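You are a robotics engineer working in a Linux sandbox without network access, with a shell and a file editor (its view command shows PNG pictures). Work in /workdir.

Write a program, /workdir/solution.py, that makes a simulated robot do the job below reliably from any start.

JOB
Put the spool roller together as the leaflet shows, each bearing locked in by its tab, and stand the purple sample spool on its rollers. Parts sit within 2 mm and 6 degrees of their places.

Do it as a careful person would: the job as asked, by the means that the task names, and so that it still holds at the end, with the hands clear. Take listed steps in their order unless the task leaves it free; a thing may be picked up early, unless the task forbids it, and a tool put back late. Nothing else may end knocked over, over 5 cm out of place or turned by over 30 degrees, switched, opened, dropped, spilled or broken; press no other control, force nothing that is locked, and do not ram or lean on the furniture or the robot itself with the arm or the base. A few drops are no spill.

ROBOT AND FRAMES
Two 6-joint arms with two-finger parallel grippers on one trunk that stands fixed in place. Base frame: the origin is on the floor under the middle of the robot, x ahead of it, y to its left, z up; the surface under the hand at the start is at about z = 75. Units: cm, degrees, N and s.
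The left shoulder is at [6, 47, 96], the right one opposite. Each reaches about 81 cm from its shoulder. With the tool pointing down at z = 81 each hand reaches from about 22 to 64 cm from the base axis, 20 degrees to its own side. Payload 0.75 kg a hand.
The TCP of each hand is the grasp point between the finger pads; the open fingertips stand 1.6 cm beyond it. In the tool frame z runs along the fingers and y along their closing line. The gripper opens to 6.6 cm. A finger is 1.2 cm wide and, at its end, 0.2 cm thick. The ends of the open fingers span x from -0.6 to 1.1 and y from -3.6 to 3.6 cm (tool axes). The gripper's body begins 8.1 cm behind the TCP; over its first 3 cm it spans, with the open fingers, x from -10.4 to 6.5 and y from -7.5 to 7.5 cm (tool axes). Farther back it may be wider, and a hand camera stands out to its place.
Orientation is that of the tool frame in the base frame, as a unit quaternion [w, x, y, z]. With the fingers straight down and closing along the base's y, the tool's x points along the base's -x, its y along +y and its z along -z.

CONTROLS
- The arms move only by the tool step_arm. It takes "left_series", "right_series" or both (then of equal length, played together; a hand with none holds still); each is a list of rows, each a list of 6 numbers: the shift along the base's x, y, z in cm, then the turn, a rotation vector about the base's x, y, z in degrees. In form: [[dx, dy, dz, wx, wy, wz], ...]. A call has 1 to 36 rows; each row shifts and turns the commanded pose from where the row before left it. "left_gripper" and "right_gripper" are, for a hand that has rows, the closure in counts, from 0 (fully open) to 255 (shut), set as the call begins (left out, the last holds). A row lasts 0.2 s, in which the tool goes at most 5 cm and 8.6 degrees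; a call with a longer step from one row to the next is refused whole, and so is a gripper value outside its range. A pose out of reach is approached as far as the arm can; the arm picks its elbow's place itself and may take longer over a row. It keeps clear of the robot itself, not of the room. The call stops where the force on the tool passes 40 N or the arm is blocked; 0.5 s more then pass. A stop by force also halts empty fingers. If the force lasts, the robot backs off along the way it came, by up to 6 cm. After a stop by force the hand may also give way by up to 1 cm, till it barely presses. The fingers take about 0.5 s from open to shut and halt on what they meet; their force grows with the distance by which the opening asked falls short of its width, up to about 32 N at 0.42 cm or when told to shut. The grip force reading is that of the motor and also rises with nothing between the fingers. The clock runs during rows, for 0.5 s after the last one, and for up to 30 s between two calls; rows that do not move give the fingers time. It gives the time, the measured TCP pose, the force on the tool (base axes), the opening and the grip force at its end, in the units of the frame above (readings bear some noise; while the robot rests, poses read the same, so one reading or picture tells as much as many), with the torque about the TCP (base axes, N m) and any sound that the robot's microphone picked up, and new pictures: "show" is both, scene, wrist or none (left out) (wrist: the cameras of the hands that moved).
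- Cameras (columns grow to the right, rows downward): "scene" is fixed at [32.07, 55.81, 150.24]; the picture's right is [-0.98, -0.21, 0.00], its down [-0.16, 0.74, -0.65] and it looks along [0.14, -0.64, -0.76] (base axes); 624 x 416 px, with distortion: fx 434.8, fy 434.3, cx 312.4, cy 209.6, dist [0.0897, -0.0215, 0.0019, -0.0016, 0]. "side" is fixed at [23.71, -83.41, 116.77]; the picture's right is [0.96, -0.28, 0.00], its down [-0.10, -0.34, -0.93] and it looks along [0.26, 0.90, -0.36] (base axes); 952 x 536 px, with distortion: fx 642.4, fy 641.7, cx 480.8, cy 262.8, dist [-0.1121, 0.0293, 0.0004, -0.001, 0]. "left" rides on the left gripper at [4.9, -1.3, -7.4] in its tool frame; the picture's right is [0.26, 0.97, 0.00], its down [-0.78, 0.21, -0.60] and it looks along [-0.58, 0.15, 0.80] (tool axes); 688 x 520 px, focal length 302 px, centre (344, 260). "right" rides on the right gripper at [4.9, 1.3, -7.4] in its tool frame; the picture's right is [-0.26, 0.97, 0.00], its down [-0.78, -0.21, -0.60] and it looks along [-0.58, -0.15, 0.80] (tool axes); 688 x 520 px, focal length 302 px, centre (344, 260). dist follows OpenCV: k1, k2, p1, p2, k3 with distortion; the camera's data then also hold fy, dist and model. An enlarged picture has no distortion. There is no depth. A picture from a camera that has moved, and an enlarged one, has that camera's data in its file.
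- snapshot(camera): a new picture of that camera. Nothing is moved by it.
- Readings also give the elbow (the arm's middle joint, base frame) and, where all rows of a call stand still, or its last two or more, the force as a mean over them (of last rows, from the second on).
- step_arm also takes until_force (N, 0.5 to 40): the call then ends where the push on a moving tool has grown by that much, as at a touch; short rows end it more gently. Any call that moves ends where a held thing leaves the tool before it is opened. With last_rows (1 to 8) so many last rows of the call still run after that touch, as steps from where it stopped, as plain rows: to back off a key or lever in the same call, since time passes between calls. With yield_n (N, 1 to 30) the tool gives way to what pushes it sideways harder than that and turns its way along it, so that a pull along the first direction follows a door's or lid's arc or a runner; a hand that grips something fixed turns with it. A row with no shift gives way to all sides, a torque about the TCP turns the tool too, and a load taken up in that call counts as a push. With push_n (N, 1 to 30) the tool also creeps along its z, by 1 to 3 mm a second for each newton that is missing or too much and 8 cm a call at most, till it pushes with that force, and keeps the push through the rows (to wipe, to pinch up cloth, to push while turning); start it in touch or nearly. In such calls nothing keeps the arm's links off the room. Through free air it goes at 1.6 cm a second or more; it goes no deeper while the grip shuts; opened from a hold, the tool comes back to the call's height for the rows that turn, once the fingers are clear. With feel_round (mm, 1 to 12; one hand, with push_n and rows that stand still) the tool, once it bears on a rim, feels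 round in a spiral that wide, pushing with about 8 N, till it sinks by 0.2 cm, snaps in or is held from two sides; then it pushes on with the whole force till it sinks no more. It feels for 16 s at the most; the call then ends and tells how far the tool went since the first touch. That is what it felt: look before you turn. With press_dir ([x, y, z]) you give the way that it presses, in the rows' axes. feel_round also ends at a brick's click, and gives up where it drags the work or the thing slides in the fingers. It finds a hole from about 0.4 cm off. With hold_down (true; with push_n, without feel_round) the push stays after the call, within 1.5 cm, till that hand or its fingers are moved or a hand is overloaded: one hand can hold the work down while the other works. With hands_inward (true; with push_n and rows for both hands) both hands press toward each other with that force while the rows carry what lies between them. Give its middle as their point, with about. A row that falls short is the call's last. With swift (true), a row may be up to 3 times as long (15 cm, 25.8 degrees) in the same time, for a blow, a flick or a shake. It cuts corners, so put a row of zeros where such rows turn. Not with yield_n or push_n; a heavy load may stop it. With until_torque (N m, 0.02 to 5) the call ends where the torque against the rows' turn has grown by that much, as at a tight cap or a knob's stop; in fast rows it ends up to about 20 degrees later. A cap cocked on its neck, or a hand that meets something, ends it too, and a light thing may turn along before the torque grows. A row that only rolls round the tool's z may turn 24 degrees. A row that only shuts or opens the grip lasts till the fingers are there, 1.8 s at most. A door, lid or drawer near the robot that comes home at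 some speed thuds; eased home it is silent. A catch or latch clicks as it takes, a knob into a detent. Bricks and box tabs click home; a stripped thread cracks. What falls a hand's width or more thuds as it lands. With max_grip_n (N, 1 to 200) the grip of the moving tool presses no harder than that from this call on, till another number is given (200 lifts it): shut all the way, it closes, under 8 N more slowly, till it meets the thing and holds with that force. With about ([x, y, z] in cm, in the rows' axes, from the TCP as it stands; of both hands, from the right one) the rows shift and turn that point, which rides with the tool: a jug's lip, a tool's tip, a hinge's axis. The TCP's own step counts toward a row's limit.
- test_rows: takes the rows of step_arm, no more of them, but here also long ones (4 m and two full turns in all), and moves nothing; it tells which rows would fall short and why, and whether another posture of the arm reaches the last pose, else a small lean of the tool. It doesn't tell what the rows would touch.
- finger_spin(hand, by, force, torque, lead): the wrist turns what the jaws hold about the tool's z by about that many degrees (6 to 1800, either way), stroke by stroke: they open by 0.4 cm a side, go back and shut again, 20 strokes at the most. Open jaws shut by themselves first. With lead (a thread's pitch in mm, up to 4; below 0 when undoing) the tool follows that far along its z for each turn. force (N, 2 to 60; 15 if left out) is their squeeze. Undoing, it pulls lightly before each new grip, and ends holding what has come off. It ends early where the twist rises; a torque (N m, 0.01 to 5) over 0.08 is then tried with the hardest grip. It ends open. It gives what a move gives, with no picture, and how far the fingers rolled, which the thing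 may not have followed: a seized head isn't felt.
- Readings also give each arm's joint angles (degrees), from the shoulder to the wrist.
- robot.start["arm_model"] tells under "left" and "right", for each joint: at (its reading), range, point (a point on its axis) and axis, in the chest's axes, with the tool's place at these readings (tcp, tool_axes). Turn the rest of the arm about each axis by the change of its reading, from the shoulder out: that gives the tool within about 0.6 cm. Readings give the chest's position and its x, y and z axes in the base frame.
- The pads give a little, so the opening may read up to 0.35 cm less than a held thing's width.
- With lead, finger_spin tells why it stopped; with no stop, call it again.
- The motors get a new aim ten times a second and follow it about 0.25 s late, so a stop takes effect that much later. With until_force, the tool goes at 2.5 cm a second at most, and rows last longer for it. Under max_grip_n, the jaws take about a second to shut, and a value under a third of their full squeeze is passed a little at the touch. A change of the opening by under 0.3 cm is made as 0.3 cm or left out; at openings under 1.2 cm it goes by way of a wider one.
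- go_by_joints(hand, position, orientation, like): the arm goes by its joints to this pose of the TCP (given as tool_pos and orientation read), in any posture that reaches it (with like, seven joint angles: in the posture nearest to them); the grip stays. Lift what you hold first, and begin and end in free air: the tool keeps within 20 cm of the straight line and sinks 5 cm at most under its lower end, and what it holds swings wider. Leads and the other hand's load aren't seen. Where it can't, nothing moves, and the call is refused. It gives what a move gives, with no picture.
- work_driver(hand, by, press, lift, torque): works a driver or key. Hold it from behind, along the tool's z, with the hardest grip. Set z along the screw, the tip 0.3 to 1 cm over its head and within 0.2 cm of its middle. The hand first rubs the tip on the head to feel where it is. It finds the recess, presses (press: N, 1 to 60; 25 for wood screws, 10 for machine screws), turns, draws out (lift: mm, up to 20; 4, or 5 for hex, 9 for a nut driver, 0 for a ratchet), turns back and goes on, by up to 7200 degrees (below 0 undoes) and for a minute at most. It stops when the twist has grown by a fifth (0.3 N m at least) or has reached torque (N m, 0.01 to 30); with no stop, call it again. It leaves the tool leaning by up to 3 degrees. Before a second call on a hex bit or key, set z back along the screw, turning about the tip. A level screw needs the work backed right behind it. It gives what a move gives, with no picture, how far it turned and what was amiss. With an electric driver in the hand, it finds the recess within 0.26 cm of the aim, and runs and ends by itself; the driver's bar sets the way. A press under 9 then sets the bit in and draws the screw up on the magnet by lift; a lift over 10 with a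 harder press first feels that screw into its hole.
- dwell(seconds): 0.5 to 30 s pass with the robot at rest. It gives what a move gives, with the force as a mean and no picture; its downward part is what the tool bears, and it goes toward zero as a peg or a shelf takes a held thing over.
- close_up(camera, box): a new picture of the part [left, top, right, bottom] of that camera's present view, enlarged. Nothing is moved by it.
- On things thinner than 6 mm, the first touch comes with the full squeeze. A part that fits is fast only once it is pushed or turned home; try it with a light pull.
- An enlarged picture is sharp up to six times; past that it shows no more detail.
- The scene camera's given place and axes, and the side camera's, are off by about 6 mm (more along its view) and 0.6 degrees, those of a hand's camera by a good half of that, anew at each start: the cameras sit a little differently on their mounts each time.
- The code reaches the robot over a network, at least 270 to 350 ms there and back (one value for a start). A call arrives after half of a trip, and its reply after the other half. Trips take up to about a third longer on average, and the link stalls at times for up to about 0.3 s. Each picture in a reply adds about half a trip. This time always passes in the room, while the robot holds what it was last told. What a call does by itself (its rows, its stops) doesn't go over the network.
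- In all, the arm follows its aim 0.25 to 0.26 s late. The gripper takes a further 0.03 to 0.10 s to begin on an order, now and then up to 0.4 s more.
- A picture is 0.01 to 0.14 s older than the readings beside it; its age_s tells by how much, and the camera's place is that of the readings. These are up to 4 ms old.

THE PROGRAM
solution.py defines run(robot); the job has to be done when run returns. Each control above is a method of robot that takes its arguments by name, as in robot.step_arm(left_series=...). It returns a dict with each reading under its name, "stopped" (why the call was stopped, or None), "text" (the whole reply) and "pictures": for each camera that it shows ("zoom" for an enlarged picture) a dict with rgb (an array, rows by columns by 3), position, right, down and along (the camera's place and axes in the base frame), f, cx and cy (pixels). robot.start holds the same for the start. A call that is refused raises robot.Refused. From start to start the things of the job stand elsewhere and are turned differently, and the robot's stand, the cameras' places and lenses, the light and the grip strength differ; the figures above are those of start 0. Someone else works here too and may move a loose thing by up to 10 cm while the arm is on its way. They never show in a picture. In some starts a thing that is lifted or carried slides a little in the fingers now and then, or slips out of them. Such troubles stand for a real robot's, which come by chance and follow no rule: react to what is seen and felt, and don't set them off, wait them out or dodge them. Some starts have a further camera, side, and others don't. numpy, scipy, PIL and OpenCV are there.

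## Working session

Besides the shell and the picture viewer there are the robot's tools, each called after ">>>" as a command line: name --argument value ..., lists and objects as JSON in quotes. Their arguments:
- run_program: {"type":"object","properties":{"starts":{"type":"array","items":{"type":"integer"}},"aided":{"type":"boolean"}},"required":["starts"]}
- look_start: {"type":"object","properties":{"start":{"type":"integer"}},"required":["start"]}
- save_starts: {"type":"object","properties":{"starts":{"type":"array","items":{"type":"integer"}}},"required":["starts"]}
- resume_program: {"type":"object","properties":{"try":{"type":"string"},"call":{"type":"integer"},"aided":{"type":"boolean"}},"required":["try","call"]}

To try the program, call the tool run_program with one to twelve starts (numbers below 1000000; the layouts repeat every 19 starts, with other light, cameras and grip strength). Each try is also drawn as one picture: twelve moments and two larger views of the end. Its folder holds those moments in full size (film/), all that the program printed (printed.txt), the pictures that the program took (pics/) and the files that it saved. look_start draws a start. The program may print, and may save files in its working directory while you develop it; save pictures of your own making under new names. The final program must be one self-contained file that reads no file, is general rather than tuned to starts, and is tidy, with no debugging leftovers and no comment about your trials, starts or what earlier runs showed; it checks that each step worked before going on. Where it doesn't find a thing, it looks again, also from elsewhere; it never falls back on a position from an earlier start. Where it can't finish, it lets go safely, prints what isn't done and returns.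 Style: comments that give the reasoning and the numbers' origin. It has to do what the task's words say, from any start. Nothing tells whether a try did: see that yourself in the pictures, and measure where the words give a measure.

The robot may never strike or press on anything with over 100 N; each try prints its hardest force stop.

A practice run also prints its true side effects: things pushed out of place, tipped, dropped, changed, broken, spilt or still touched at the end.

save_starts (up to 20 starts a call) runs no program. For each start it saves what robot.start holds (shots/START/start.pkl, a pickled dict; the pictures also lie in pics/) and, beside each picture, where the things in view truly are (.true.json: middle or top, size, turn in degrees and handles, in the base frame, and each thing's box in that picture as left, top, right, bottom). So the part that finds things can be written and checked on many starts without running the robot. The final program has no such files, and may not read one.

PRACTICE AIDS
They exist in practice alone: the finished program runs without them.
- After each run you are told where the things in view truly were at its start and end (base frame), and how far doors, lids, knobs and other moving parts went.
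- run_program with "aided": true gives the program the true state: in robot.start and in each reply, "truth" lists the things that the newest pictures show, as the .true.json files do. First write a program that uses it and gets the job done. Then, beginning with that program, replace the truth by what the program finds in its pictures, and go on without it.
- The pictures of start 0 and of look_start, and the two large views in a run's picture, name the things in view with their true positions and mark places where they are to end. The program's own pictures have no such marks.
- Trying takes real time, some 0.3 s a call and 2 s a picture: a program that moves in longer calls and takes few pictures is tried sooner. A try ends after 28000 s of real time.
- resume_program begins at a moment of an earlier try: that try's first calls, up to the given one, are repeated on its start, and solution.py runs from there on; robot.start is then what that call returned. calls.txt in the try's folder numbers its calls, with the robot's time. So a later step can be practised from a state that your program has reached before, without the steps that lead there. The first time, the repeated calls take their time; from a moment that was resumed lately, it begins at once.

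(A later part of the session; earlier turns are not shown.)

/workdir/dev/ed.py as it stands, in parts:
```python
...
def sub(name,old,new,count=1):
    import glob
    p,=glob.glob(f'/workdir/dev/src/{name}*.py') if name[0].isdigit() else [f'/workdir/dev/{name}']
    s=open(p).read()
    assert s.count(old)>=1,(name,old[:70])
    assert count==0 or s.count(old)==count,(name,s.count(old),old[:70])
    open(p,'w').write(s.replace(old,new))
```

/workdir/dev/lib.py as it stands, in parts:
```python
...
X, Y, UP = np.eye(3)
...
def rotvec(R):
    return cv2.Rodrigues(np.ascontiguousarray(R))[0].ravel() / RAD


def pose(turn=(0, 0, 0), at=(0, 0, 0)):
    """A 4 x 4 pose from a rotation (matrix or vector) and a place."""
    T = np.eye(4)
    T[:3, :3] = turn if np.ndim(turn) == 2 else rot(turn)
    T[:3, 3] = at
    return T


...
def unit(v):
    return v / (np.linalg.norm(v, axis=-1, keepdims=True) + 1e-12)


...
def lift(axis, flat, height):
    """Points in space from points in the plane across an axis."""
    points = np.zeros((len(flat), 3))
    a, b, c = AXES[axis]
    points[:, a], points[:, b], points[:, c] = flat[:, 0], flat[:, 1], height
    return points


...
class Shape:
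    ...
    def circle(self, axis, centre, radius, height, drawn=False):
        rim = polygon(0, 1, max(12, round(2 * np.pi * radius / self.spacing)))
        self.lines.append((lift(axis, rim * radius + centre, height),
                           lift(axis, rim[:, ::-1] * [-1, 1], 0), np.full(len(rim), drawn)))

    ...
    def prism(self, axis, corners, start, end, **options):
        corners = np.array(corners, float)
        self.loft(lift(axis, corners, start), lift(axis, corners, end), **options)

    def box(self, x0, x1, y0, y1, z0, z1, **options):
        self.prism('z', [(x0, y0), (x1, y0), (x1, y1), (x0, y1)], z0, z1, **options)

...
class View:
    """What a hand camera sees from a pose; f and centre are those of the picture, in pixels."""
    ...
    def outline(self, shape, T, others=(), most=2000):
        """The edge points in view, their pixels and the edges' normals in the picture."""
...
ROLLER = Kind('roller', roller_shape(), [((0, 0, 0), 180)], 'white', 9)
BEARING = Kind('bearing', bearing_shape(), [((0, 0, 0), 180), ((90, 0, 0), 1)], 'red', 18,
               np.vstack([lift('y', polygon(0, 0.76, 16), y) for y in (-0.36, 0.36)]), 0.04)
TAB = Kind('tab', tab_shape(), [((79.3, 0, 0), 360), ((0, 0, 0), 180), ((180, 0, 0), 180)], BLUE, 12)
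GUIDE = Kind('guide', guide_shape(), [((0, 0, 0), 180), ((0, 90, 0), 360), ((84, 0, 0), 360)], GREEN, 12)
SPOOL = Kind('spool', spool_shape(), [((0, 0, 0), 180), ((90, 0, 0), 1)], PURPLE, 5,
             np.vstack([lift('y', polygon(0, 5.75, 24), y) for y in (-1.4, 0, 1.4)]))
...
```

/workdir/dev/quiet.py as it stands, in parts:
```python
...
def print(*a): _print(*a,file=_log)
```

```bash
cd /workdir/dev; cat src/85_hands.py src/90_job.py
```

```text
class Hands(Bench):
    """Taking a part, carrying it and letting it go."""

    def loose(self, kind):
        return [thing for thing in self.all(kind) if thing.seat is None]

    def fetch(self, kind, goals):
        """Take a loose part of this kind so that it can be put at one of the goals; gives the arm."""
        for _ in range(6):
            if not self.loose(kind):
                self.survey()
            things = self.loose(kind)
            plan, spot = best_plan(self, takes(self, things), goals), None
            if plan is None:
                plan, spot = relay_plan(self, things, goals)
            if plan is None:
                self.find_again(things[0])
                raise Failed(f'no grasp suits the {kind.name}')
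            plan = self.approach(plan, goals if spot is None else [spot])
            if plan:
                self.take(plan)
                if spot is None:
                    return plan.arm
                self.put_down(plan.arm, [spot])
        raise Failed(f'the {kind.name} does not come to lie handily')

    def approach(self, plan, goals):
        """Hover over the thing and look; gives the plan that suits what is seen there, or None."""
        arm, thing = plan.arm, plan.thing
        for _ in range(3):
            self.travel(arm, self.vantage(arm, back_off(thing.T @ plan.grasp.pose, HOVER), thing.shape, thing.T, 0.75, thing))
            if not self.look_round(arm, thing):
                before = thing.centre
                self.find_again(thing)
                if norm(thing.centre - before) > 0.6:
                    return None
            plan = best_plan(self, takes(self, [thing], [arm]), goals)
            if plan is None or norm(apart(thing.T @ plan.grasp.pose, arm.tool)[3:]) < 25:
                break
        return plan

    def take(self, plan):
        _, arm, thing, grasp = plan
        T = thing.T @ grasp.pose
        thing.tried.append(T)
        if norm(arm.tool[:3, 3] - back_off(T, HOVER)[:3, 3]) > 2:
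            self.travel(arm, back_off(T, HOVER))
        arm.grip(grasp.gap)
        arm.move(back_off(T, 2.2), speed=1.5)
        picture = arm.picture(thing.centre, thing.shape.radius + 0.8)
        if picture.coloured(thing.kind, thing.T, self.blockers(arm, picture, thing), 1.0) < (0.1 if thing.kind.painted else 0.5):
            raise Failed(f'the {thing.kind.name} is no longer there')
        for back in (1.0, 0):
            arm.move(back_off(T, back), speed=0.5, rest=1)
            arm.settle(back_off(T, back))
        if norm(carry(arm.tool, PAD) - carry(T, PAD)) > 0.35:
            raise Failed(f'the fingers do not get round the {thing.kind.name}')
        arm.grip(0)
        if abs(arm.gap + 0.08 - grasp.width) > 0.25:
            arm.grip(grasp.gap)
            raise Failed(f'the fingers shut to the wrong width for the {thing.kind.name}')
        # The pads centre and square the part; what is off along them stays.
        x, _, z, _, turn, _ = apart(inv(T) @ arm.tool, np.eye(4))
        arm.take_up(thing, grasp, inv(grasp.pose @ pose((0, turn, 0), (x, 0, z))))
        arm.move(shifted(arm.tool, 2.5 * UP), speed=0.6, learn=0.6)

    def see_hold(self, arm):
        """Measure how the part sits in the fingers; gives False if it has slid."""
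        kind, shape = arm.held.kind, arm.held.shape
        picture = arm.picture(carry(arm.tool @ arm.hold, shape.centre), shape.radius + 0.8)
        T0, pads = arm.tool @ arm.hold, arm.tool @ pose(at=PAD)
        cov = spread([0.2, 0.04, 0.2, 2, 6, 2], T0, pads)
        fit = picture.best_fit(kind, [T0], cov, arm.fingers())
        if picture.merit(kind, fit, arm.fingers()) < 1.1:
            slid = [pads @ pose((0, turn, 0), (x, 0, z)) @ inv(pads) @ T0 for turn in (0, -9, 9, -18, 18, -30, 30)
                    for x, z in ((0, 0), (-0.4, 0), (0.4, 0), (0, 0.5))]
            other = picture.best_fit(kind, slid, cov, arm.fingers())
            if picture.merit(kind, other, arm.fingers()) > picture.merit(kind, fit, arm.fingers()) + 0.08:
                fit = other
        T, info, share = fit
        if share < 0.6:
            raise Failed(f'the {arm.held.kind.name} does not show between the fingers')
        fused, misfit = fuse(T0, spread([0.08, 0.04, 0.08, 2, 3, 2], T0, pads), T, info)
        arm.hold = inv(arm.tool) @ (fused if misfit < 4 else T)
        step = apart(arm.tool @ arm.hold, T0)
        return norm(step[:3]) < 0.5 and norm(step[3:]) < 8

    def bring(self, arm, goals, height):
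        """Carry the held part to that height over the handiest of the goals; gives its index."""
        for _ in range(3):
            _, i, turn = best_stance(arm, arm.held.kind, goals, arm.grasp._replace(pose=inv(arm.hold)), self.bodies(), 2 * BARRED)
            if i is None:
                raise Failed(f'the {arm.held.kind.name} sits badly in the fingers')
            arm.hold = arm.hold @ inv(turn)
            self.travel(arm, shifted(goals[i], height * UP) @ inv(arm.hold))
            if self.see_hold(arm):
                return i
        raise Failed(f'the {arm.held.kind.name} keeps sliding')

    def let_go(self, arm):
        """Ease off, open as far as there is room, and draw back: the hand strays by up to 4 mm as it starts."""
        thing = arm.held
        arm.put_off()
        arm.press(np.zeros(3))
        T, others = arm.tool, self.bodies(thing)
        gaps = [arm.grasp.gap + more for more in (0, 0.6, 1.2) if arm.grasp.gap + more <= OPEN]
        arm.grip(max(gaps, key=lambda gap: 0.1 * gap + min(0.3, clearance(arm.fingers(T, gap), others))))
        if thing.kind is BEARING:
            # Straight up, so that a finger that brushes it does not draw it off its cradle.
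            arm.move(shifted(T, 2 * UP), speed=0.5, rest=0)
        arm.move(back_off(T, HOVER), speed=1.2)
        arm.grip(OPEN)

    def put_down(self, arm, spots):
        thing = arm.held
        T = spots[self.bring(arm, spots, 2.5)] @ inv(arm.hold)
        arm.move(shifted(T, 0.7 * UP), speed=1)
        arm.settle(shifted(T, 0.7 * UP))
        arm.glide(shifted(T, -0.25 * UP))
        self.let_go(arm)
        if not self.look(arm, thing, 1.2):
            self.find_again(thing)


RIMS = {FRAME: 0.9, ROLLER: 2.9, BEARING: 0.5, TAB: 2.2, GUIDE: 0.9, SPOOL: 0.44}
DITHER = [(0, 0)] * 3 + [*polygon(0, 0.07, 4), (0, 0), *polygon(0, 0.12, 6), (0, 0), *polygon(0, 0.18, 6)]
PUSH_WAY = rot((-48, 0, 0)) @ -UP
PUSHES = [grasp_pose(np.array([0, 0.45, -0.11]), m * np.cross(X, PUSH_WAY), PUSH_WAY, 0) for m in (1, -1)]


class Pusher:
    """One hand's shut fingertips before a bearing. Places are where the bearing's middle would be if it touched them."""

    def __init__(self, arm, axis):
        self.arm, self.axis, self.trim = arm, axis, np.zeros(3)
        self.stance = min(PUSHES, key=lambda P: strain(arm, axis @ P))

    def tool(self, *at):
        return self.axis @ pose(at=at) @ self.stance

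    @property
    def tip(self):
        return (inv(self.axis) @ self.arm.tool @ inv(self.stance))[:3, 3]


def push(pushers, step, height, force):
    """Move both tips in by step, and press with force besides; gives their mean distance from the frames' middles."""
    play({p.arm: p.arm.pressing(p.tool(*(p.trim + (0, p.tip[1] - step, height))), -force * p.axis[:3, 1]) for p in pushers})
    for p in pushers:
        p.trim -= (p.tip - height * UP) * (0.6, 0, 0.5)
    return np.mean([p.tip[1] for p in pushers])


class Job(Hands):
    """Building the spool roller."""

    def __init__(self, robot):
        super().__init__(robot)
        self.foot = Place(BASE, np.eye(4), [])
        self.groups = leaflet(self.foot)

    @property
    def base(self):
        return self.foot.thing

    def built(self):
        return [thing for thing in self.things if thing.seat is not None]

    def set_base(self, T):
        for thing in self.built():
            thing.T = T @ thing.seat

    def place_base(self):
        if self.missing([BASE]):
            self.survey()
        base, = self.all(BASE)
        (x, y), (u, v) = (tray[:2, 3] for tray in self.trays)
        middle = (max(min(x, u) - 3.4, 34), (y + v) / 2 - np.clip((y + v) / 2, -1.5, 1.5), TABLE)
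        goals = [pose((0, 0, turn), middle) for turn in ((0, 180) if middle[0] < 42 else (0,))]
        if all(norm(step[:3]) > 3 or abs(step[5]) > 15 for step in (apart(goal, base.T) for goal in goals)):
            arm = self.holder() or self.fetch(BASE, goals)
            self.put_down(arm, goals)
        else:
            self.foot.thing, base.seat = base, np.eye(4)

    def holder(self):
        return next((arm for arm in self.arms if arm.held), None)

    def see_assembly(self, arm, anchors, reach=1.2, turns=(0, -4, 4)):
        """Find what is built so far, and then the anchors alone; gives the picture, or None."""
        built = self.built()
        whole = joined(FRAME if len(built) > 1 else BASE, [(t.shape, t.seat) for t in built])
        part = joined(anchors[0].kind, [(place.thing.shape, place.thing.seat) for place in anchors])
        picture = arm.picture(carry(self.base.T, part.shape.centre), part.shape.radius + reach)
        guesses = [about(self.base.centre, (0, 0, turn)) @ level(self.base.T, TABLE) for turn in turns]
        T, _, share = picture.match(whole, guesses, reach, self.blockers(arm, picture, *built), 2)
        if share < 0.6:
            return None
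        self.set_base(T)
        T, info, share = picture.best_fit(part, [T], spread([0.2, 0.2, 0.2, 2, 2, 2]),
                                          self.blockers(arm, picture, *(place.thing for place in anchors)))
        if share < 0.6:
            return None
        self.set_base(fuse(level(T, TABLE), spread([1, 1, 0.08, 1, 1, 5]), T, info)[0])
        return picture

    def locate(self, arm, anchors):
        """See the assembly from where the arm is, or from beside that if the load is in the way."""
        here, things = arm.tool, [place.thing for place in anchors]
        T = self.vantage(arm, here, Group([(t.shape, t.seat) for t in things]), self.base.T, 0.4, *things)
        if norm(T[:3, 3] - here[:3, 3]) > 1:
            arm.move(T, rest=3)
        picture = self.see_assembly(arm, anchors)
        if picture:
            return picture
        for turn, arm in itertools.product((10, 170, 80, -70), sorted(self.arms, key=lambda arm: bool(arm.held))):
            if self.view(arm, self.base.centre, arm.sight(self.base.centre, turn, 20), 36):
                if self.see_assembly(arm, [self.foot], 12, range(0, 360, 8)):
                    raise Failed('the base has been moved')
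        raise Failed('the base is not to be found')

    def tool_for(self, arm, place, *by, motion=np.eye(4)):
        """The tool's pose that has the held part so far from its place, in the place's axes."""
        return self.base.T @ place.T @ pose(at=by) @ motion @ inv(arm.hold)

    def offset(self, arm, place):
        return (inv(self.base.T @ place.T) @ arm.tool @ arm.hold)[:3, 3]

    def aim_anew(self, arm, place):
        arm.move(self.tool_for(arm, place, 0, 0, RIMS[place.kind] + 1.5), speed=1)
        if not self.see_hold(arm):
            raise Failed(f'the {place.kind.name} has slid')
        self.locate(arm, place.anchors)

    def peck(self, arm, place):
        """Lower the part on its place till it sinks past the rim."""
        rim, trim = RIMS[place.kind], np.zeros(2)
        for i, dither in enumerate(DITHER):
            if i % 5 == 4:
                self.aim_anew(arm, place)
            x, y = dither - trim
            arm.move(self.tool_for(arm, place, x, y, rim + 0.8), speed=1, rest=1)
            arm.glide(self.tool_for(arm, place, x, y, rim + 0.1))
            miss = self.offset(arm, place)[:2] - dither
            trim += 0.6 * miss
            if norm(miss) > 0.15:
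                continue
            arm.glide(self.tool_for(arm, place, x, y, rim - 0.55))
            if self.offset(arm, place)[2] > rim - 0.28:
                arm.press(-5 * UP)
            if self.offset(arm, place)[2] < rim - 0.28:
                return
        raise Failed(f'the {place.kind.name} does not go in')

    def tilt_in(self, arm, place):
        """One flange goes in first and is laid against its frame; that leaves room for the other."""
        side = arm.side * np.sign(self.base.T[1, 1])

        def tool(up, tilt, y):
            return self.tool_for(arm, place, 0, y * side, up, motion=about((0, -3 * side, 0), (tilt * side, 0, 0)))

        arm.move(tool(3.3, 9, 0.15))
        arm.settle(tool(3.3, 9, 0.15), carry(arm.hold, (0, -3 * side, -1.3)))
        for step in ((2.3, 9, 0.15), (2.3, 9, -0.15), (2.1, 0, -0.15), (1.0, 0, -0.05)):
            arm.glide(tool(*step))
        if self.offset(arm, place)[2] > 1.4:
            raise Failed('the roller does not go in')

    def cradle(self, arm, place):
        """The bearing comes down outside the rails, and goes in between them once the cradle has centred it."""
        arm.move(self.tool_for(arm, place, 0, 0.55, 2.2), rest=1)
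        arm.move(self.tool_for(arm, place, 0, 0.45, 0.6), speed=0.8)
        arm.settle(self.tool_for(arm, place, 0, 0.45, 0.6))
        arm.glide(self.tool_for(arm, place, 0, 0.2, 0.05))
        arm.glide(self.tool_for(arm, place, 0, 0, 0))

    def corner_in(self, arm, place):
        """One corner of the blade dips in first and finds the frame's face and its post; then the other follows."""
        def tool(side, x, y, z, tilt):
            return self.tool_for(arm, place, x * side, y, z, motion=about((1.5 * side, 0, 0), (0, tilt * side, 0)))

        side = min((1, -1), key=lambda side: strain(arm, tool(side, 0, 0, 2, 16)))
        arm.move(tool(side, -0.5, 0.35, 2.9, 16), speed=1.5)
        arm.settle(tool(side, -0.5, 0.35, 2.9, 16), carry(arm.hold, (1.5 * side, 0, 0)))
        for step in ((-0.5, 0.35, 1.85, 16), (-0.5, -0.15, 1.85, 16), (0.25, -0.12, 1.85, 16), (0.2, -0.1, 1.85, 0), (0.05, 0, 1.3, 0)):
            arm.glide(tool(side, *step), speed=0.35)
        if self.offset(arm, place)[2] > 1.7:
            raise Failed('the tab does not go in')

    def seat(self, arm, place):
        """Go down to the seat in steps too short to build up much force, and rock the part if it binds."""
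        x, y, top = self.offset(arm, place)
        for z in np.linspace(top, -0.2, 1 + math.ceil(abs(top + 0.2) / 0.8))[1:]:
            arm.glide(self.tool_for(arm, place, x, y, z), speed=0.35)
            if self.offset(arm, place)[2] > z + 0.45:
                break
        for x, y in ((0, 0), (1, 0), (-1, 0), (0, 1), (0, -1), (0, 0)):
            if self.offset(arm, place)[2] < 0.15:
                return
            arm.press(self.base.T[:3, :3] @ (1.5 * x, 1.5 * y, -6))
        if self.offset(arm, place)[2] > 0.25:
            raise Failed(f'the {place.kind.name} does not go down')

    def build_in(self, group):
        """Put one more part of this group at its place."""
        free, kind = [place for place in group if not place.thing], group[0].kind
        goals = [self.base.T @ place.T for place in free]
        arm = self.holder() or self.fetch(kind, goals)
        place, thing = free[self.bring(arm, goals, RIMS[kind] + 2)], arm.held
        self.locate(arm, place.anchors)
        {ROLLER: self.tilt_in, BEARING: self.cradle, TAB: self.corner_in}.get(kind, self.peck)(arm, place)
        self.seat(arm, place)
        self.let_go(arm)
        place.thing, thing.seat = thing, place.T
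        self.inspect(arm, place)

    def sits(self, arm, place):
        """Whether a picture shows the part at its place; a bearing may be anywhere along its cradle."""
        thing, kind, T0 = place.thing, place.kind, self.base.T @ place.T
        picture = arm.picture(thing.centre, thing.shape.radius + 1.1)
        others = self.blockers(arm, picture, thing)
        slides, play = (np.arange(BEARING_Y, 1.9, 0.27) - CRADLE_Y, 2.0) if kind is BEARING else ([0], 0.08)
        fit = picture.best_fit(kind, [T0 @ pose(at=y * Y) for y in slides], spread([0.05, 0.1, 0.05, 2, 2, 2], T0), others)
        T, misfit = fuse(T0, spread([0.08, play, 0.08, 2, 2, 2], T0), *fit[:2])
        if misfit > 4 or not picture.shows(kind, fit[0], fit[2], others, 0.3):
            return False
        if kind is BEARING:
            thing.seat = place.T @ pose(at=Y * carry(inv(T0), T[:3, 3]))
            self.set_base(self.base.T)
        return True

    def inspect(self, arm, place):
        """Check that a part sits at its place, from other sides too if need be; else note where it is."""
        thing = place.thing
        for turn in (None, -40, 10):
            if turn is not None:
                arm = min(self.arms, key=lambda arm: norm(thing.centre - arm.shoulder))
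                self.view(arm, thing.centre, arm.sight(thing.centre, turn, 38), 14 + 2 * thing.shape.radius)
            self.locate(arm, place.anchors)
            if self.sits(arm, place):
                return
        place.thing, thing.seat = None, None
        if not self.look(arm, thing, 1.5):
            self.find_again(thing)
        raise Failed(f'the {thing.kind.name} does not sit right')

    def push_home(self, pair):
        """Push two facing bearings in with both hands at once, so that the base stays where it is."""
        pair, pushers = sorted(pair, key=lambda place: -place.thing.centre[1]), []
        for arm, place in zip(self.arms, pair):
            self.travel(arm, Pusher(arm, self.axis(place)).tool(0, 4.5, 2.8), alone=False)
            self.inspect(arm, place)
            pushers.append(Pusher(arm, self.axis(place)))
        for p, place in zip(pushers, pair):
            self.travel(p.arm, p.tool(0, 4.5, 2.8), alone=False)
            p.arm.move(p.tool(0, place.out + 1.6, 0.8), gap=0, rest=3)
            p.arm.move(p.tool(0, place.out + 0.55, 0), speed=1)
            p.arm.settle(p.tool(0, place.out + 0.55, 0))
        # A bearing is short for its width and cants like a drawer; it comes free when the push lets up.
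        for height, force in ((0, 1), (0.12, 2), (-0.06, 3.5), (0.06, 5)):
            least, idle = math.inf, 0
            while idle < 2:
                out = push(pushers, 0.3 if 1.2 < least < math.inf else 0.14, height, force if idle else 0.3)
                least, idle = min(least, out), idle + 1 if out > least - 0.04 else 0
            push(pushers, -0.3, height, 0)
            if least < BEARING_Y - 0.03:
                break
        for p in pushers:
            p.arm.glide(p.tool(0, max(1.5, p.tip[1] + 0.5), 0.3), speed=0.5)
            p.arm.move(p.tool(0, 4.5, 2.8))
            p.arm.grip(OPEN)
        for place in itertools.chain(*self.groups):
            if place.kind is BEARING and place.thing:
                self.inspect(min(self.arms, key=lambda arm: norm(place.thing.centre - arm.shoulder)), place)
        if not all(place.home for place in pair):
            raise Failed('a bearing does not go home')

    def axis(self, place):
        return self.base.T @ place.T @ pose(at=-CRADLE_Y * Y)

    def next_step(self):
        """The first thing in the leaflet's order that is not done, as a function, or None."""
        if not self.base:
            return self.place_base
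        for group in self.groups:
            if not all(place.thing for place in group):
                return functools.partial(self.build_in, group)
            if not all(place.home for place in group):
                return functools.partial(self.push_home, group)
        return None

    def recover(self, failures):
        """Draw back from where a step failed, and see to a part that is lost or can't be placed."""
        for arm in self.arms:
            thing = arm.held
            if clearance(arm.body(arm.tool, arm.gap), self.bodies()) < 1:
                arm.move(shifted(arm.tool, 3 * UP) if thing else back_off(arm.tool, 4), speed=1)
            if thing and arm.gap < arm.grasp.width / 2:
                arm.put_off()
                thing.T = thing.kind.settled(thing.T, self.floor(thing.centre, thing.kind))
                self.find_again(thing)
            elif thing and failures % 3 == 0:
                self.put_down(arm, free_spots(self, thing, 1 if thing.kind is TAB else None))

    def work(self):
        failures = 0
        while step := self.next_step():
            try:
                if failures:
                    self.recover(failures)
                step()
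                failures = 0
            except (Failed, Stopped, self.robot.Refused) as trouble:
                print('Trying again:', trouble)
                failures += 1
                if failures > 7:
                    raise
```

```bash
cd /workdir/dev; cat dev.py full.py quiet.py dbg.py build.sh fn.sh sm.py ed.py
```

```text
# ---- dev helpers
import traceback,os
class Proxy:
    def __init__(s,robot): s.r=robot; s.start=robot.start; s.Refused=robot.Refused; s.n=0; s.t=0; s.pics=0
    def __getattr__(s,k):
        f=getattr(s.r,k)
        def g(**a):
            s.n+=1; r=f(**a); s.t=r.get('t',s.t); s.pics+=k in('snapshot','close_up')
            snd=[l for l in r.get('text','').split('\n') if any(w in l.lower() for w in ('click','sound','hear','thud','snap'))]
            if snd and k=='step_arm': print('   SOUND',s.n,snd)
            if r.get('stopped'): print('   STOPPED',s.n,r['stopped'])
            return r
        return g
KINDS={k.name:k for k in PARTS}
NP=[0]; LAST={}; JOB=[]
def keep(name,pic,items=(),others=(),raw=False):
    NP[0]+=1; n=f'p{NP[0]:03d}_{name}'
    cv2.imwrite(n+'.jpg',draw(pic,items,others),[1,85])
    if raw: cv2.imwrite(n+'.png',pic.rgb[:,:,::-1]); pickle.dump(dict(f=pic.f,cx=pic.centre[0],cy=pic.centre[1],camera=pic.camera,fingers=[T for _,T in pic.fingers],T=[T for _,T in items]),open(n+'.pkl','wb'))
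    return n
def places(b): return [b.foot]+[p for g in b.groups for p in g]
def checkpoint(b,name=''):
    ix=lambda t: b.things.index(t) if t in b.things else None
    pickle.dump(dict(n=b.robot.n,arms=[dict(errors=a.errors,aim=a.aim,sag=a.sag,esag=a.empty_sag,drawn=a.drawn_mount,held=ix(a.held),hold=a.hold,grasp=a.grasp and tuple(a.grasp),q=a.q,gap=a.gap) for a in b.arms],
        things=[(t.kind.name,t.T,t.seat) for t in b.things],trays=b.trays,places=[ix(p.thing) for p in places(b)]),open(f'cp_{b.robot.n}.pkl','wb'))
    print('== CP',b.robot.n,name,'t %.0f cpu %.0f pics %d'%(b.robot.t,time.process_time(),b.robot.pics))
def restore(cls,robot,path):
    d=pickle.load(open(path,'rb')); robot.n=d['n']
    pics={a:dict(right=(1,0,0),down=(0,1,0),along=(0,0,1),position=(0,0,0)) for a in('left','right')}
    st=dict(robot.start,pictures=pics)
    for a,s in zip(('left','right'),d['arms']):
        for k,v in (('_orientation',(0,0,1,0)),('_tool_pos',(35,0,100)),('_finger_gap',s.get('gap',OPEN)),('_contact_force',(0,0,0))): st.setdefault(a+k,v)
    robot.start=st; b=cls(robot)
    b.things=[Thing(KINDS[k],T) for k,T,c in d['things']]; b.trays=d['trays']
    b.walls.append((CLUTTER, pose(at=(max(tray[0, 3] for tray in b.trays), 0, 0))))
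    for t,x in zip(b.things,d['things']): t.seat=x[2]
    for p,i in zip(places(b),d.get('places',[])):
        if i is not None:
            p.thing=b.things[i]
    for a,s in zip(b.arms,d['arms']):
        a.drawn_mount=s['drawn']; a.set_errors(s['errors']); a.aim=s['aim']; a.sag=s['sag']; a.empty_sag=s.get('esag',s['sag']); a.hold=s['hold']; a.held=None if s['held'] is None else b.things[s['held']]; a.q=s['q']
        a.grasp=s.get('grasp') and Grasp(*s['grasp'])
    return b
def wrap(cls,name,after=None,before=None):
    f=getattr(cls,name)
    def g(self,*a,**k):
        if before: before(self,*a,**k)
        try: r=f(self,*a,**k)
        except Failed:
            if after and name in('see_hold','inspect'): after(self,'FAIL',*a,**k)
            raise
        if after: after(self,r,*a,**k)
        return r
    setattr(cls,name,g)
def _bf(pic,r,kind,starts,cov,others):
    if len(starts)==28: LAST['alt']=(round(r[2],2),round(pic.merit(kind,r,others),2)); return
    LAST['alt']=''; LAST.update(prev=LAST.get('share',0),pic=pic,kind=kind,shape=kind.shape,T=r[0],share=r[2],others=others,start=starts[-1])
wrap(Picture,'best_fit',_bf)
def last(name,raw=False):
    L=LAST; return 'sp %.2f sh %.2f vw %.2f col %.2f '%(L['pic'].spill(L['kind'],L['T'],L['others']),L['share'],L['pic'].in_view(L['shape'],L['T'],L['others']),L['pic'].coloured(L['kind'],L['T'],L['others']))+keep(name,L['pic'],[(L['shape'],L['T'])],L['others'],raw)
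lean=lambda T: round(angle(T[:3,2],-UP))
wrap(Bench,'recognise',lambda b,r,arm,kind,*a: print('  recognise',arm.name,kind.name,'YES' if r else 'no',carry(LAST['T'],kind.shape.centre),last('rec_'+kind.name+('_y' if r else '_n'))))
wrap(Bench,'scan',lambda b,r,arm,target,*a: print('  scan',arm.name,target,'t %.0f cpu %.0f'%(b.robot.t,time.process_time()),[k.name for k in b.missing()]))
wrap(Calibration,'solve',lambda c,r: print('  cal',c.views[-1][0].name,c.views[-1][2],'mis %.1f max %.1f'%(r[-1],r.max())))
wrap(Bench,'view',lambda b,r,arm,target,way,d: r or print('  no view',arm.name,target,way,d))
wrap(Bench,'look',lambda b,r,arm,thing,reach,picture=None: (picture is None) and print('  look',thing.kind.name,r,thing.centre,apart(thing.T,LAST['was']),last('look_'+thing.kind.name)),lambda b,arm,thing,*a: LAST.update(was=thing.T))
wrap(Bench,'find_again',None,lambda b,t: print('  FIND AGAIN',t.kind.name,t.centre))
wrap(Hands,'take',lambda b,r,p: print('  took gap %.2f'%p.arm.gap,'miss',apart(inv(p.arm.hold),p.grasp.pose)),lambda b,p: print(' take',b.robot.n,p.arm.name,p.thing.kind.name,'cost %.1f w %.2f gap %.2f lean'%(p.cost,p.grasp.width,p.grasp.gap),lean(p.thing.T@p.grasp.pose),p.thing.centre))
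wrap(Hands,'see_hold',lambda b,r,arm: print('  hold',b.robot.n,r,apart(arm.hold,LAST['hold']),'raw',apart(inv(arm.tool)@LAST['T'],LAST['hold']),'lean',lean(arm.tool),LAST['alt'],last('hold')),lambda b,arm: LAST.update(hold=arm.hold))
wrap(Hands,'put_down',None,lambda b,arm,spots: print(' put_down',b.robot.n,arm.held.kind.name,spots[0][:3,3]))
wrap(Job,'see_assembly',lambda b,r,arm,*a: print('  assembly',b.robot.n,arm.name,bool(r),apart(b.base.T,LAST['base']),'z %.2f'%b.base.T[2,3],'whole %.2f'%LAST['prev'],last('asm')),lambda b,*a: LAST.update(base=b.base.T))
def _full(b,arm,place): return apart(inv(b.base.T@place.T)@arm.tool@arm.hold,np.eye(4))
CUR={}
for _n in ('peck','tilt_in','cradle','seat','corner_in'): wrap(Job,_n,lambda b,*a: CUR.clear(),(lambda n: lambda b,arm,place: (CUR.update(b=b,place=place),print(' ',n,b.robot.n)))(_n))
def _after(tag): return lambda arm,*a,**k: CUR and arm.held and print('    ',tag,arm.robot.n,_full(CUR['b'],arm,CUR['place']),'F',np.round(arm.force,1))
wrap(Arm,'glide',_after('glide')); wrap(Arm,'press',_after('press'))
wrap(Job,'recover',None,lambda b,n: (CUR.clear(),print('  recover',b.robot.n,[(round(a.gap,2),apart(inv(LAST['G'])@a.tool,np.eye(4))) for a in b.arms if a is LAST.get('taker')])))
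wrap(Hands,'take',None,lambda b,p: LAST.update(G=p.thing.T@p.grasp.pose,taker=p.arm))
def _col(pic,r,kind,T,others=(),unseen=0.0):
    if unseen: print('  last look %.2f'%r,keep('lastlook',pic,[(kind.shape,T)],others))
wrap(Picture,'coloured',_col)
wrap(Job,'sits',lambda b,r,arm,place: print('  sits',b.robot.n,arm.name,place.kind.name,r,apart(inv(b.base.T@place.T)@LAST['T'],np.eye(4)),'out %.2f'%place.out if place.kind is BEARING else '',last('sits')))
_push=push
def push(ps,step,height,force):
    r=_push(ps,step,height,force); print('     push',step,height,force,'-> %.2f'%r,*[p.tip for p in ps],*[np.round(p.arm.force,1) for p in ps]); return r
wrap(Job,'next_step',lambda b,r: checkpoint(b,r and (r.__name__ if not hasattr(r,'func') else r.func.__name__+' '+r.args[0][0].kind.name)))
def finish(b,f):
    try: f()
    except Exception: print(traceback.format_exc())
    try:
        for a in b.arms: b.park(a)
    except Exception: print(traceback.format_exc())
    print('END t %.0f cpu %.0f calls %d pics %d'%(b.robot.t,time.process_time(),b.robot.n,b.robot.pics),'built',len(b.built()))
NF=[0]
def _abort(b,n):
    NF[0]+=1
    if NF[0]>7 or n>4 or b.robot.t>2300: raise SystemError('dev abort')
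wrap(Job,'recover',None,_abort)
def run(robot):
    b=Job(Proxy(robot))
    def f():
        for a in b.arms: a.take_aim()
        for a in b.arms: b.park(a)
        b.calibrate(); b.survey(); b.work()
    finish(b,f)
_log=open('log.txt','a',buffering=1)
_print=print
def print(*a): _print(*a,file=_log)
import pickle, time
np.set_printoptions(precision=2, suppress=True, linewidth=170)
def draw(pic,items,others=(),im=None,col=(0,255,0)):
    if im is None: im=np.uint8((pic.rgb[:,:,::-1]/255.)**.75*255).copy()
    for shape,T in items:
        P,u,n=pic.outline(shape,T,others)
        for p,m in zip(u-0.5,n):
            t=np.array([m[1],-m[0]])*1.2
            cv2.line(im,tuple(np.int32((p-t)*16)),tuple(np.int32((p+t)*16)),col,1,cv2.LINE_AA,4)
    return im
#!/bin/sh
# usage: build.sh [dev tail files]
cd /workdir/dev; cat src/*.py > lib.py; cat lib.py "$@" > ../solution.py
sh_ () 
{ 
    awk -v a="== CP $2 " -v b="== CP $3 " 'index($0,b)==1{exit} index($0,a)==1{f=1} f' $1/log.txt | sed 's/  */ /g; s/\[ /[/g' | cut -c1-175
}
import sys,re,glob
for d in sorted(sum((glob.glob('/workdir/runs/'+a+'*') for a in sys.argv[1:]),[])):
    out=[];pk=0;t0=None
    for l in open(d+'/log.txt'):
        if l.startswith('== CP'):
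            w=l.split(); nm=w[4][:2] if w[3]=='build_in' else w[3][:4]
            out.append(('/%d'%pk if pk else '')+' %s@%s'%(nm,w[2])); pk=0
        elif l.startswith('Trying'): out.append(' [!'+l[14:].strip().replace('the ','')+']')
        elif l.startswith(' put_down'): out.append(' pd')
        elif 'FIND AGAIN' in l: out.append(' FA')
        elif 'STOPPED' in l: out.append(' STOP')
        elif l.startswith('END'): out.append('\n   '+l.strip())
        elif re.match(r'\S*(Error|Failed|Stopped|Refused)',l): out.append('\n   '+l.strip())
        elif l.startswith('     glide'): pk+=1
    print(d.split('/')[-1],''.join(out))
import sys
def sub(name,old,new,count=1):
    import glob
    p,=glob.glob(f'/workdir/dev/src/{name}*.py') if name[0].isdigit() else [f'/workdir/dev/{name}']
    s=open(p).read()
    assert s.count(old)>=1,(name,old[:70])
    assert count==0 or s.count(old)==count,(name,s.count(old),old[:70])
    open(p,'w').write(s.replace(old,new))
```

```bash
cd /workdir/dev; cat > e15.py <<'EOF'
from ed import sub
# --- shapes
sub('20',"""    s.box(-1.5, 1.5, -0.15, 0.15, 0, 2.4)
    r = 0.1
""","""    s.prism('x', [(-0.1, 0), (0.1, 0), (0.15, 0.13), (0.15, 2.4), (-0.15, 2.4), (-0.15, 0.13)], -1.5, 1.5)
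    r = 0.1
""")
sub('20',"lift(axis, 0 * way, 1), lift(axis, way, 0)))","lift(axis, 0 * way, 1), lift(axis, 0.1 * way, 0)))")
EOF
python3 e15.py; ./build.sh; python3 - <<'EOF'
from lib import *
s=TAB.shape
print(len(s.points), s.low, s.high)
eye=np.array([3,8,9.])
v=View(pose(rotvec(np.array([unit(np.cross(-eye,UP)),unit(np.cross(unit(-eye),unit(np.cross(-eye,UP)))),unit(-eye)]).T),eye+[0,0,1.8]),1000)
im=np.zeros((520,688,3),np.uint8)
for k,(sh,T) in enumerate([(s,np.eye(4))]):
    P,u,n=v.outline(sh,T)
    for p in u: cv2.circle(im,tuple(np.int32(p)),1,(0,255,0),-1)
ims=[im]
for sh,e,f in ((BEARING.shape,np.array([3,8,5.]),1500),(ROLLER.shape,np.array([8,3,9.]),800),(GUIDE.shape,np.array([8,3,9.]),1000),(SPOOL.shape,np.array([8,13,19.]),700),(GUIDE.shape,np.array([1,8,9.]),1000)):
    eye=e
    v=View(pose(rotvec(np.array([unit(np.cross(-eye,UP)),unit(np.cross(unit(-eye),unit(np.cross(-eye,UP)))),unit(-eye)]).T),eye+sh.centre),f)
    im=np.zeros((520,688,3),np.uint8)
    P,u,n=v.outline(sh,np.eye(4))
    for p in u: cv2.circle(im,tuple(np.int32(p)),2,(0,255,0),-1)
    ims.append(im)
cv2.imwrite('/tmp/o.png',cv2.resize(np.vstack([np.hstack(ims[:3]),np.hstack(ims[3:])]),None,fx=.7,fy=.7,interpolation=cv2.INTER_AREA))
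EOF
```

```text
150 [-1.5        -0.59659258  0.        ] [1.5        0.59659258 3.59659258]
```

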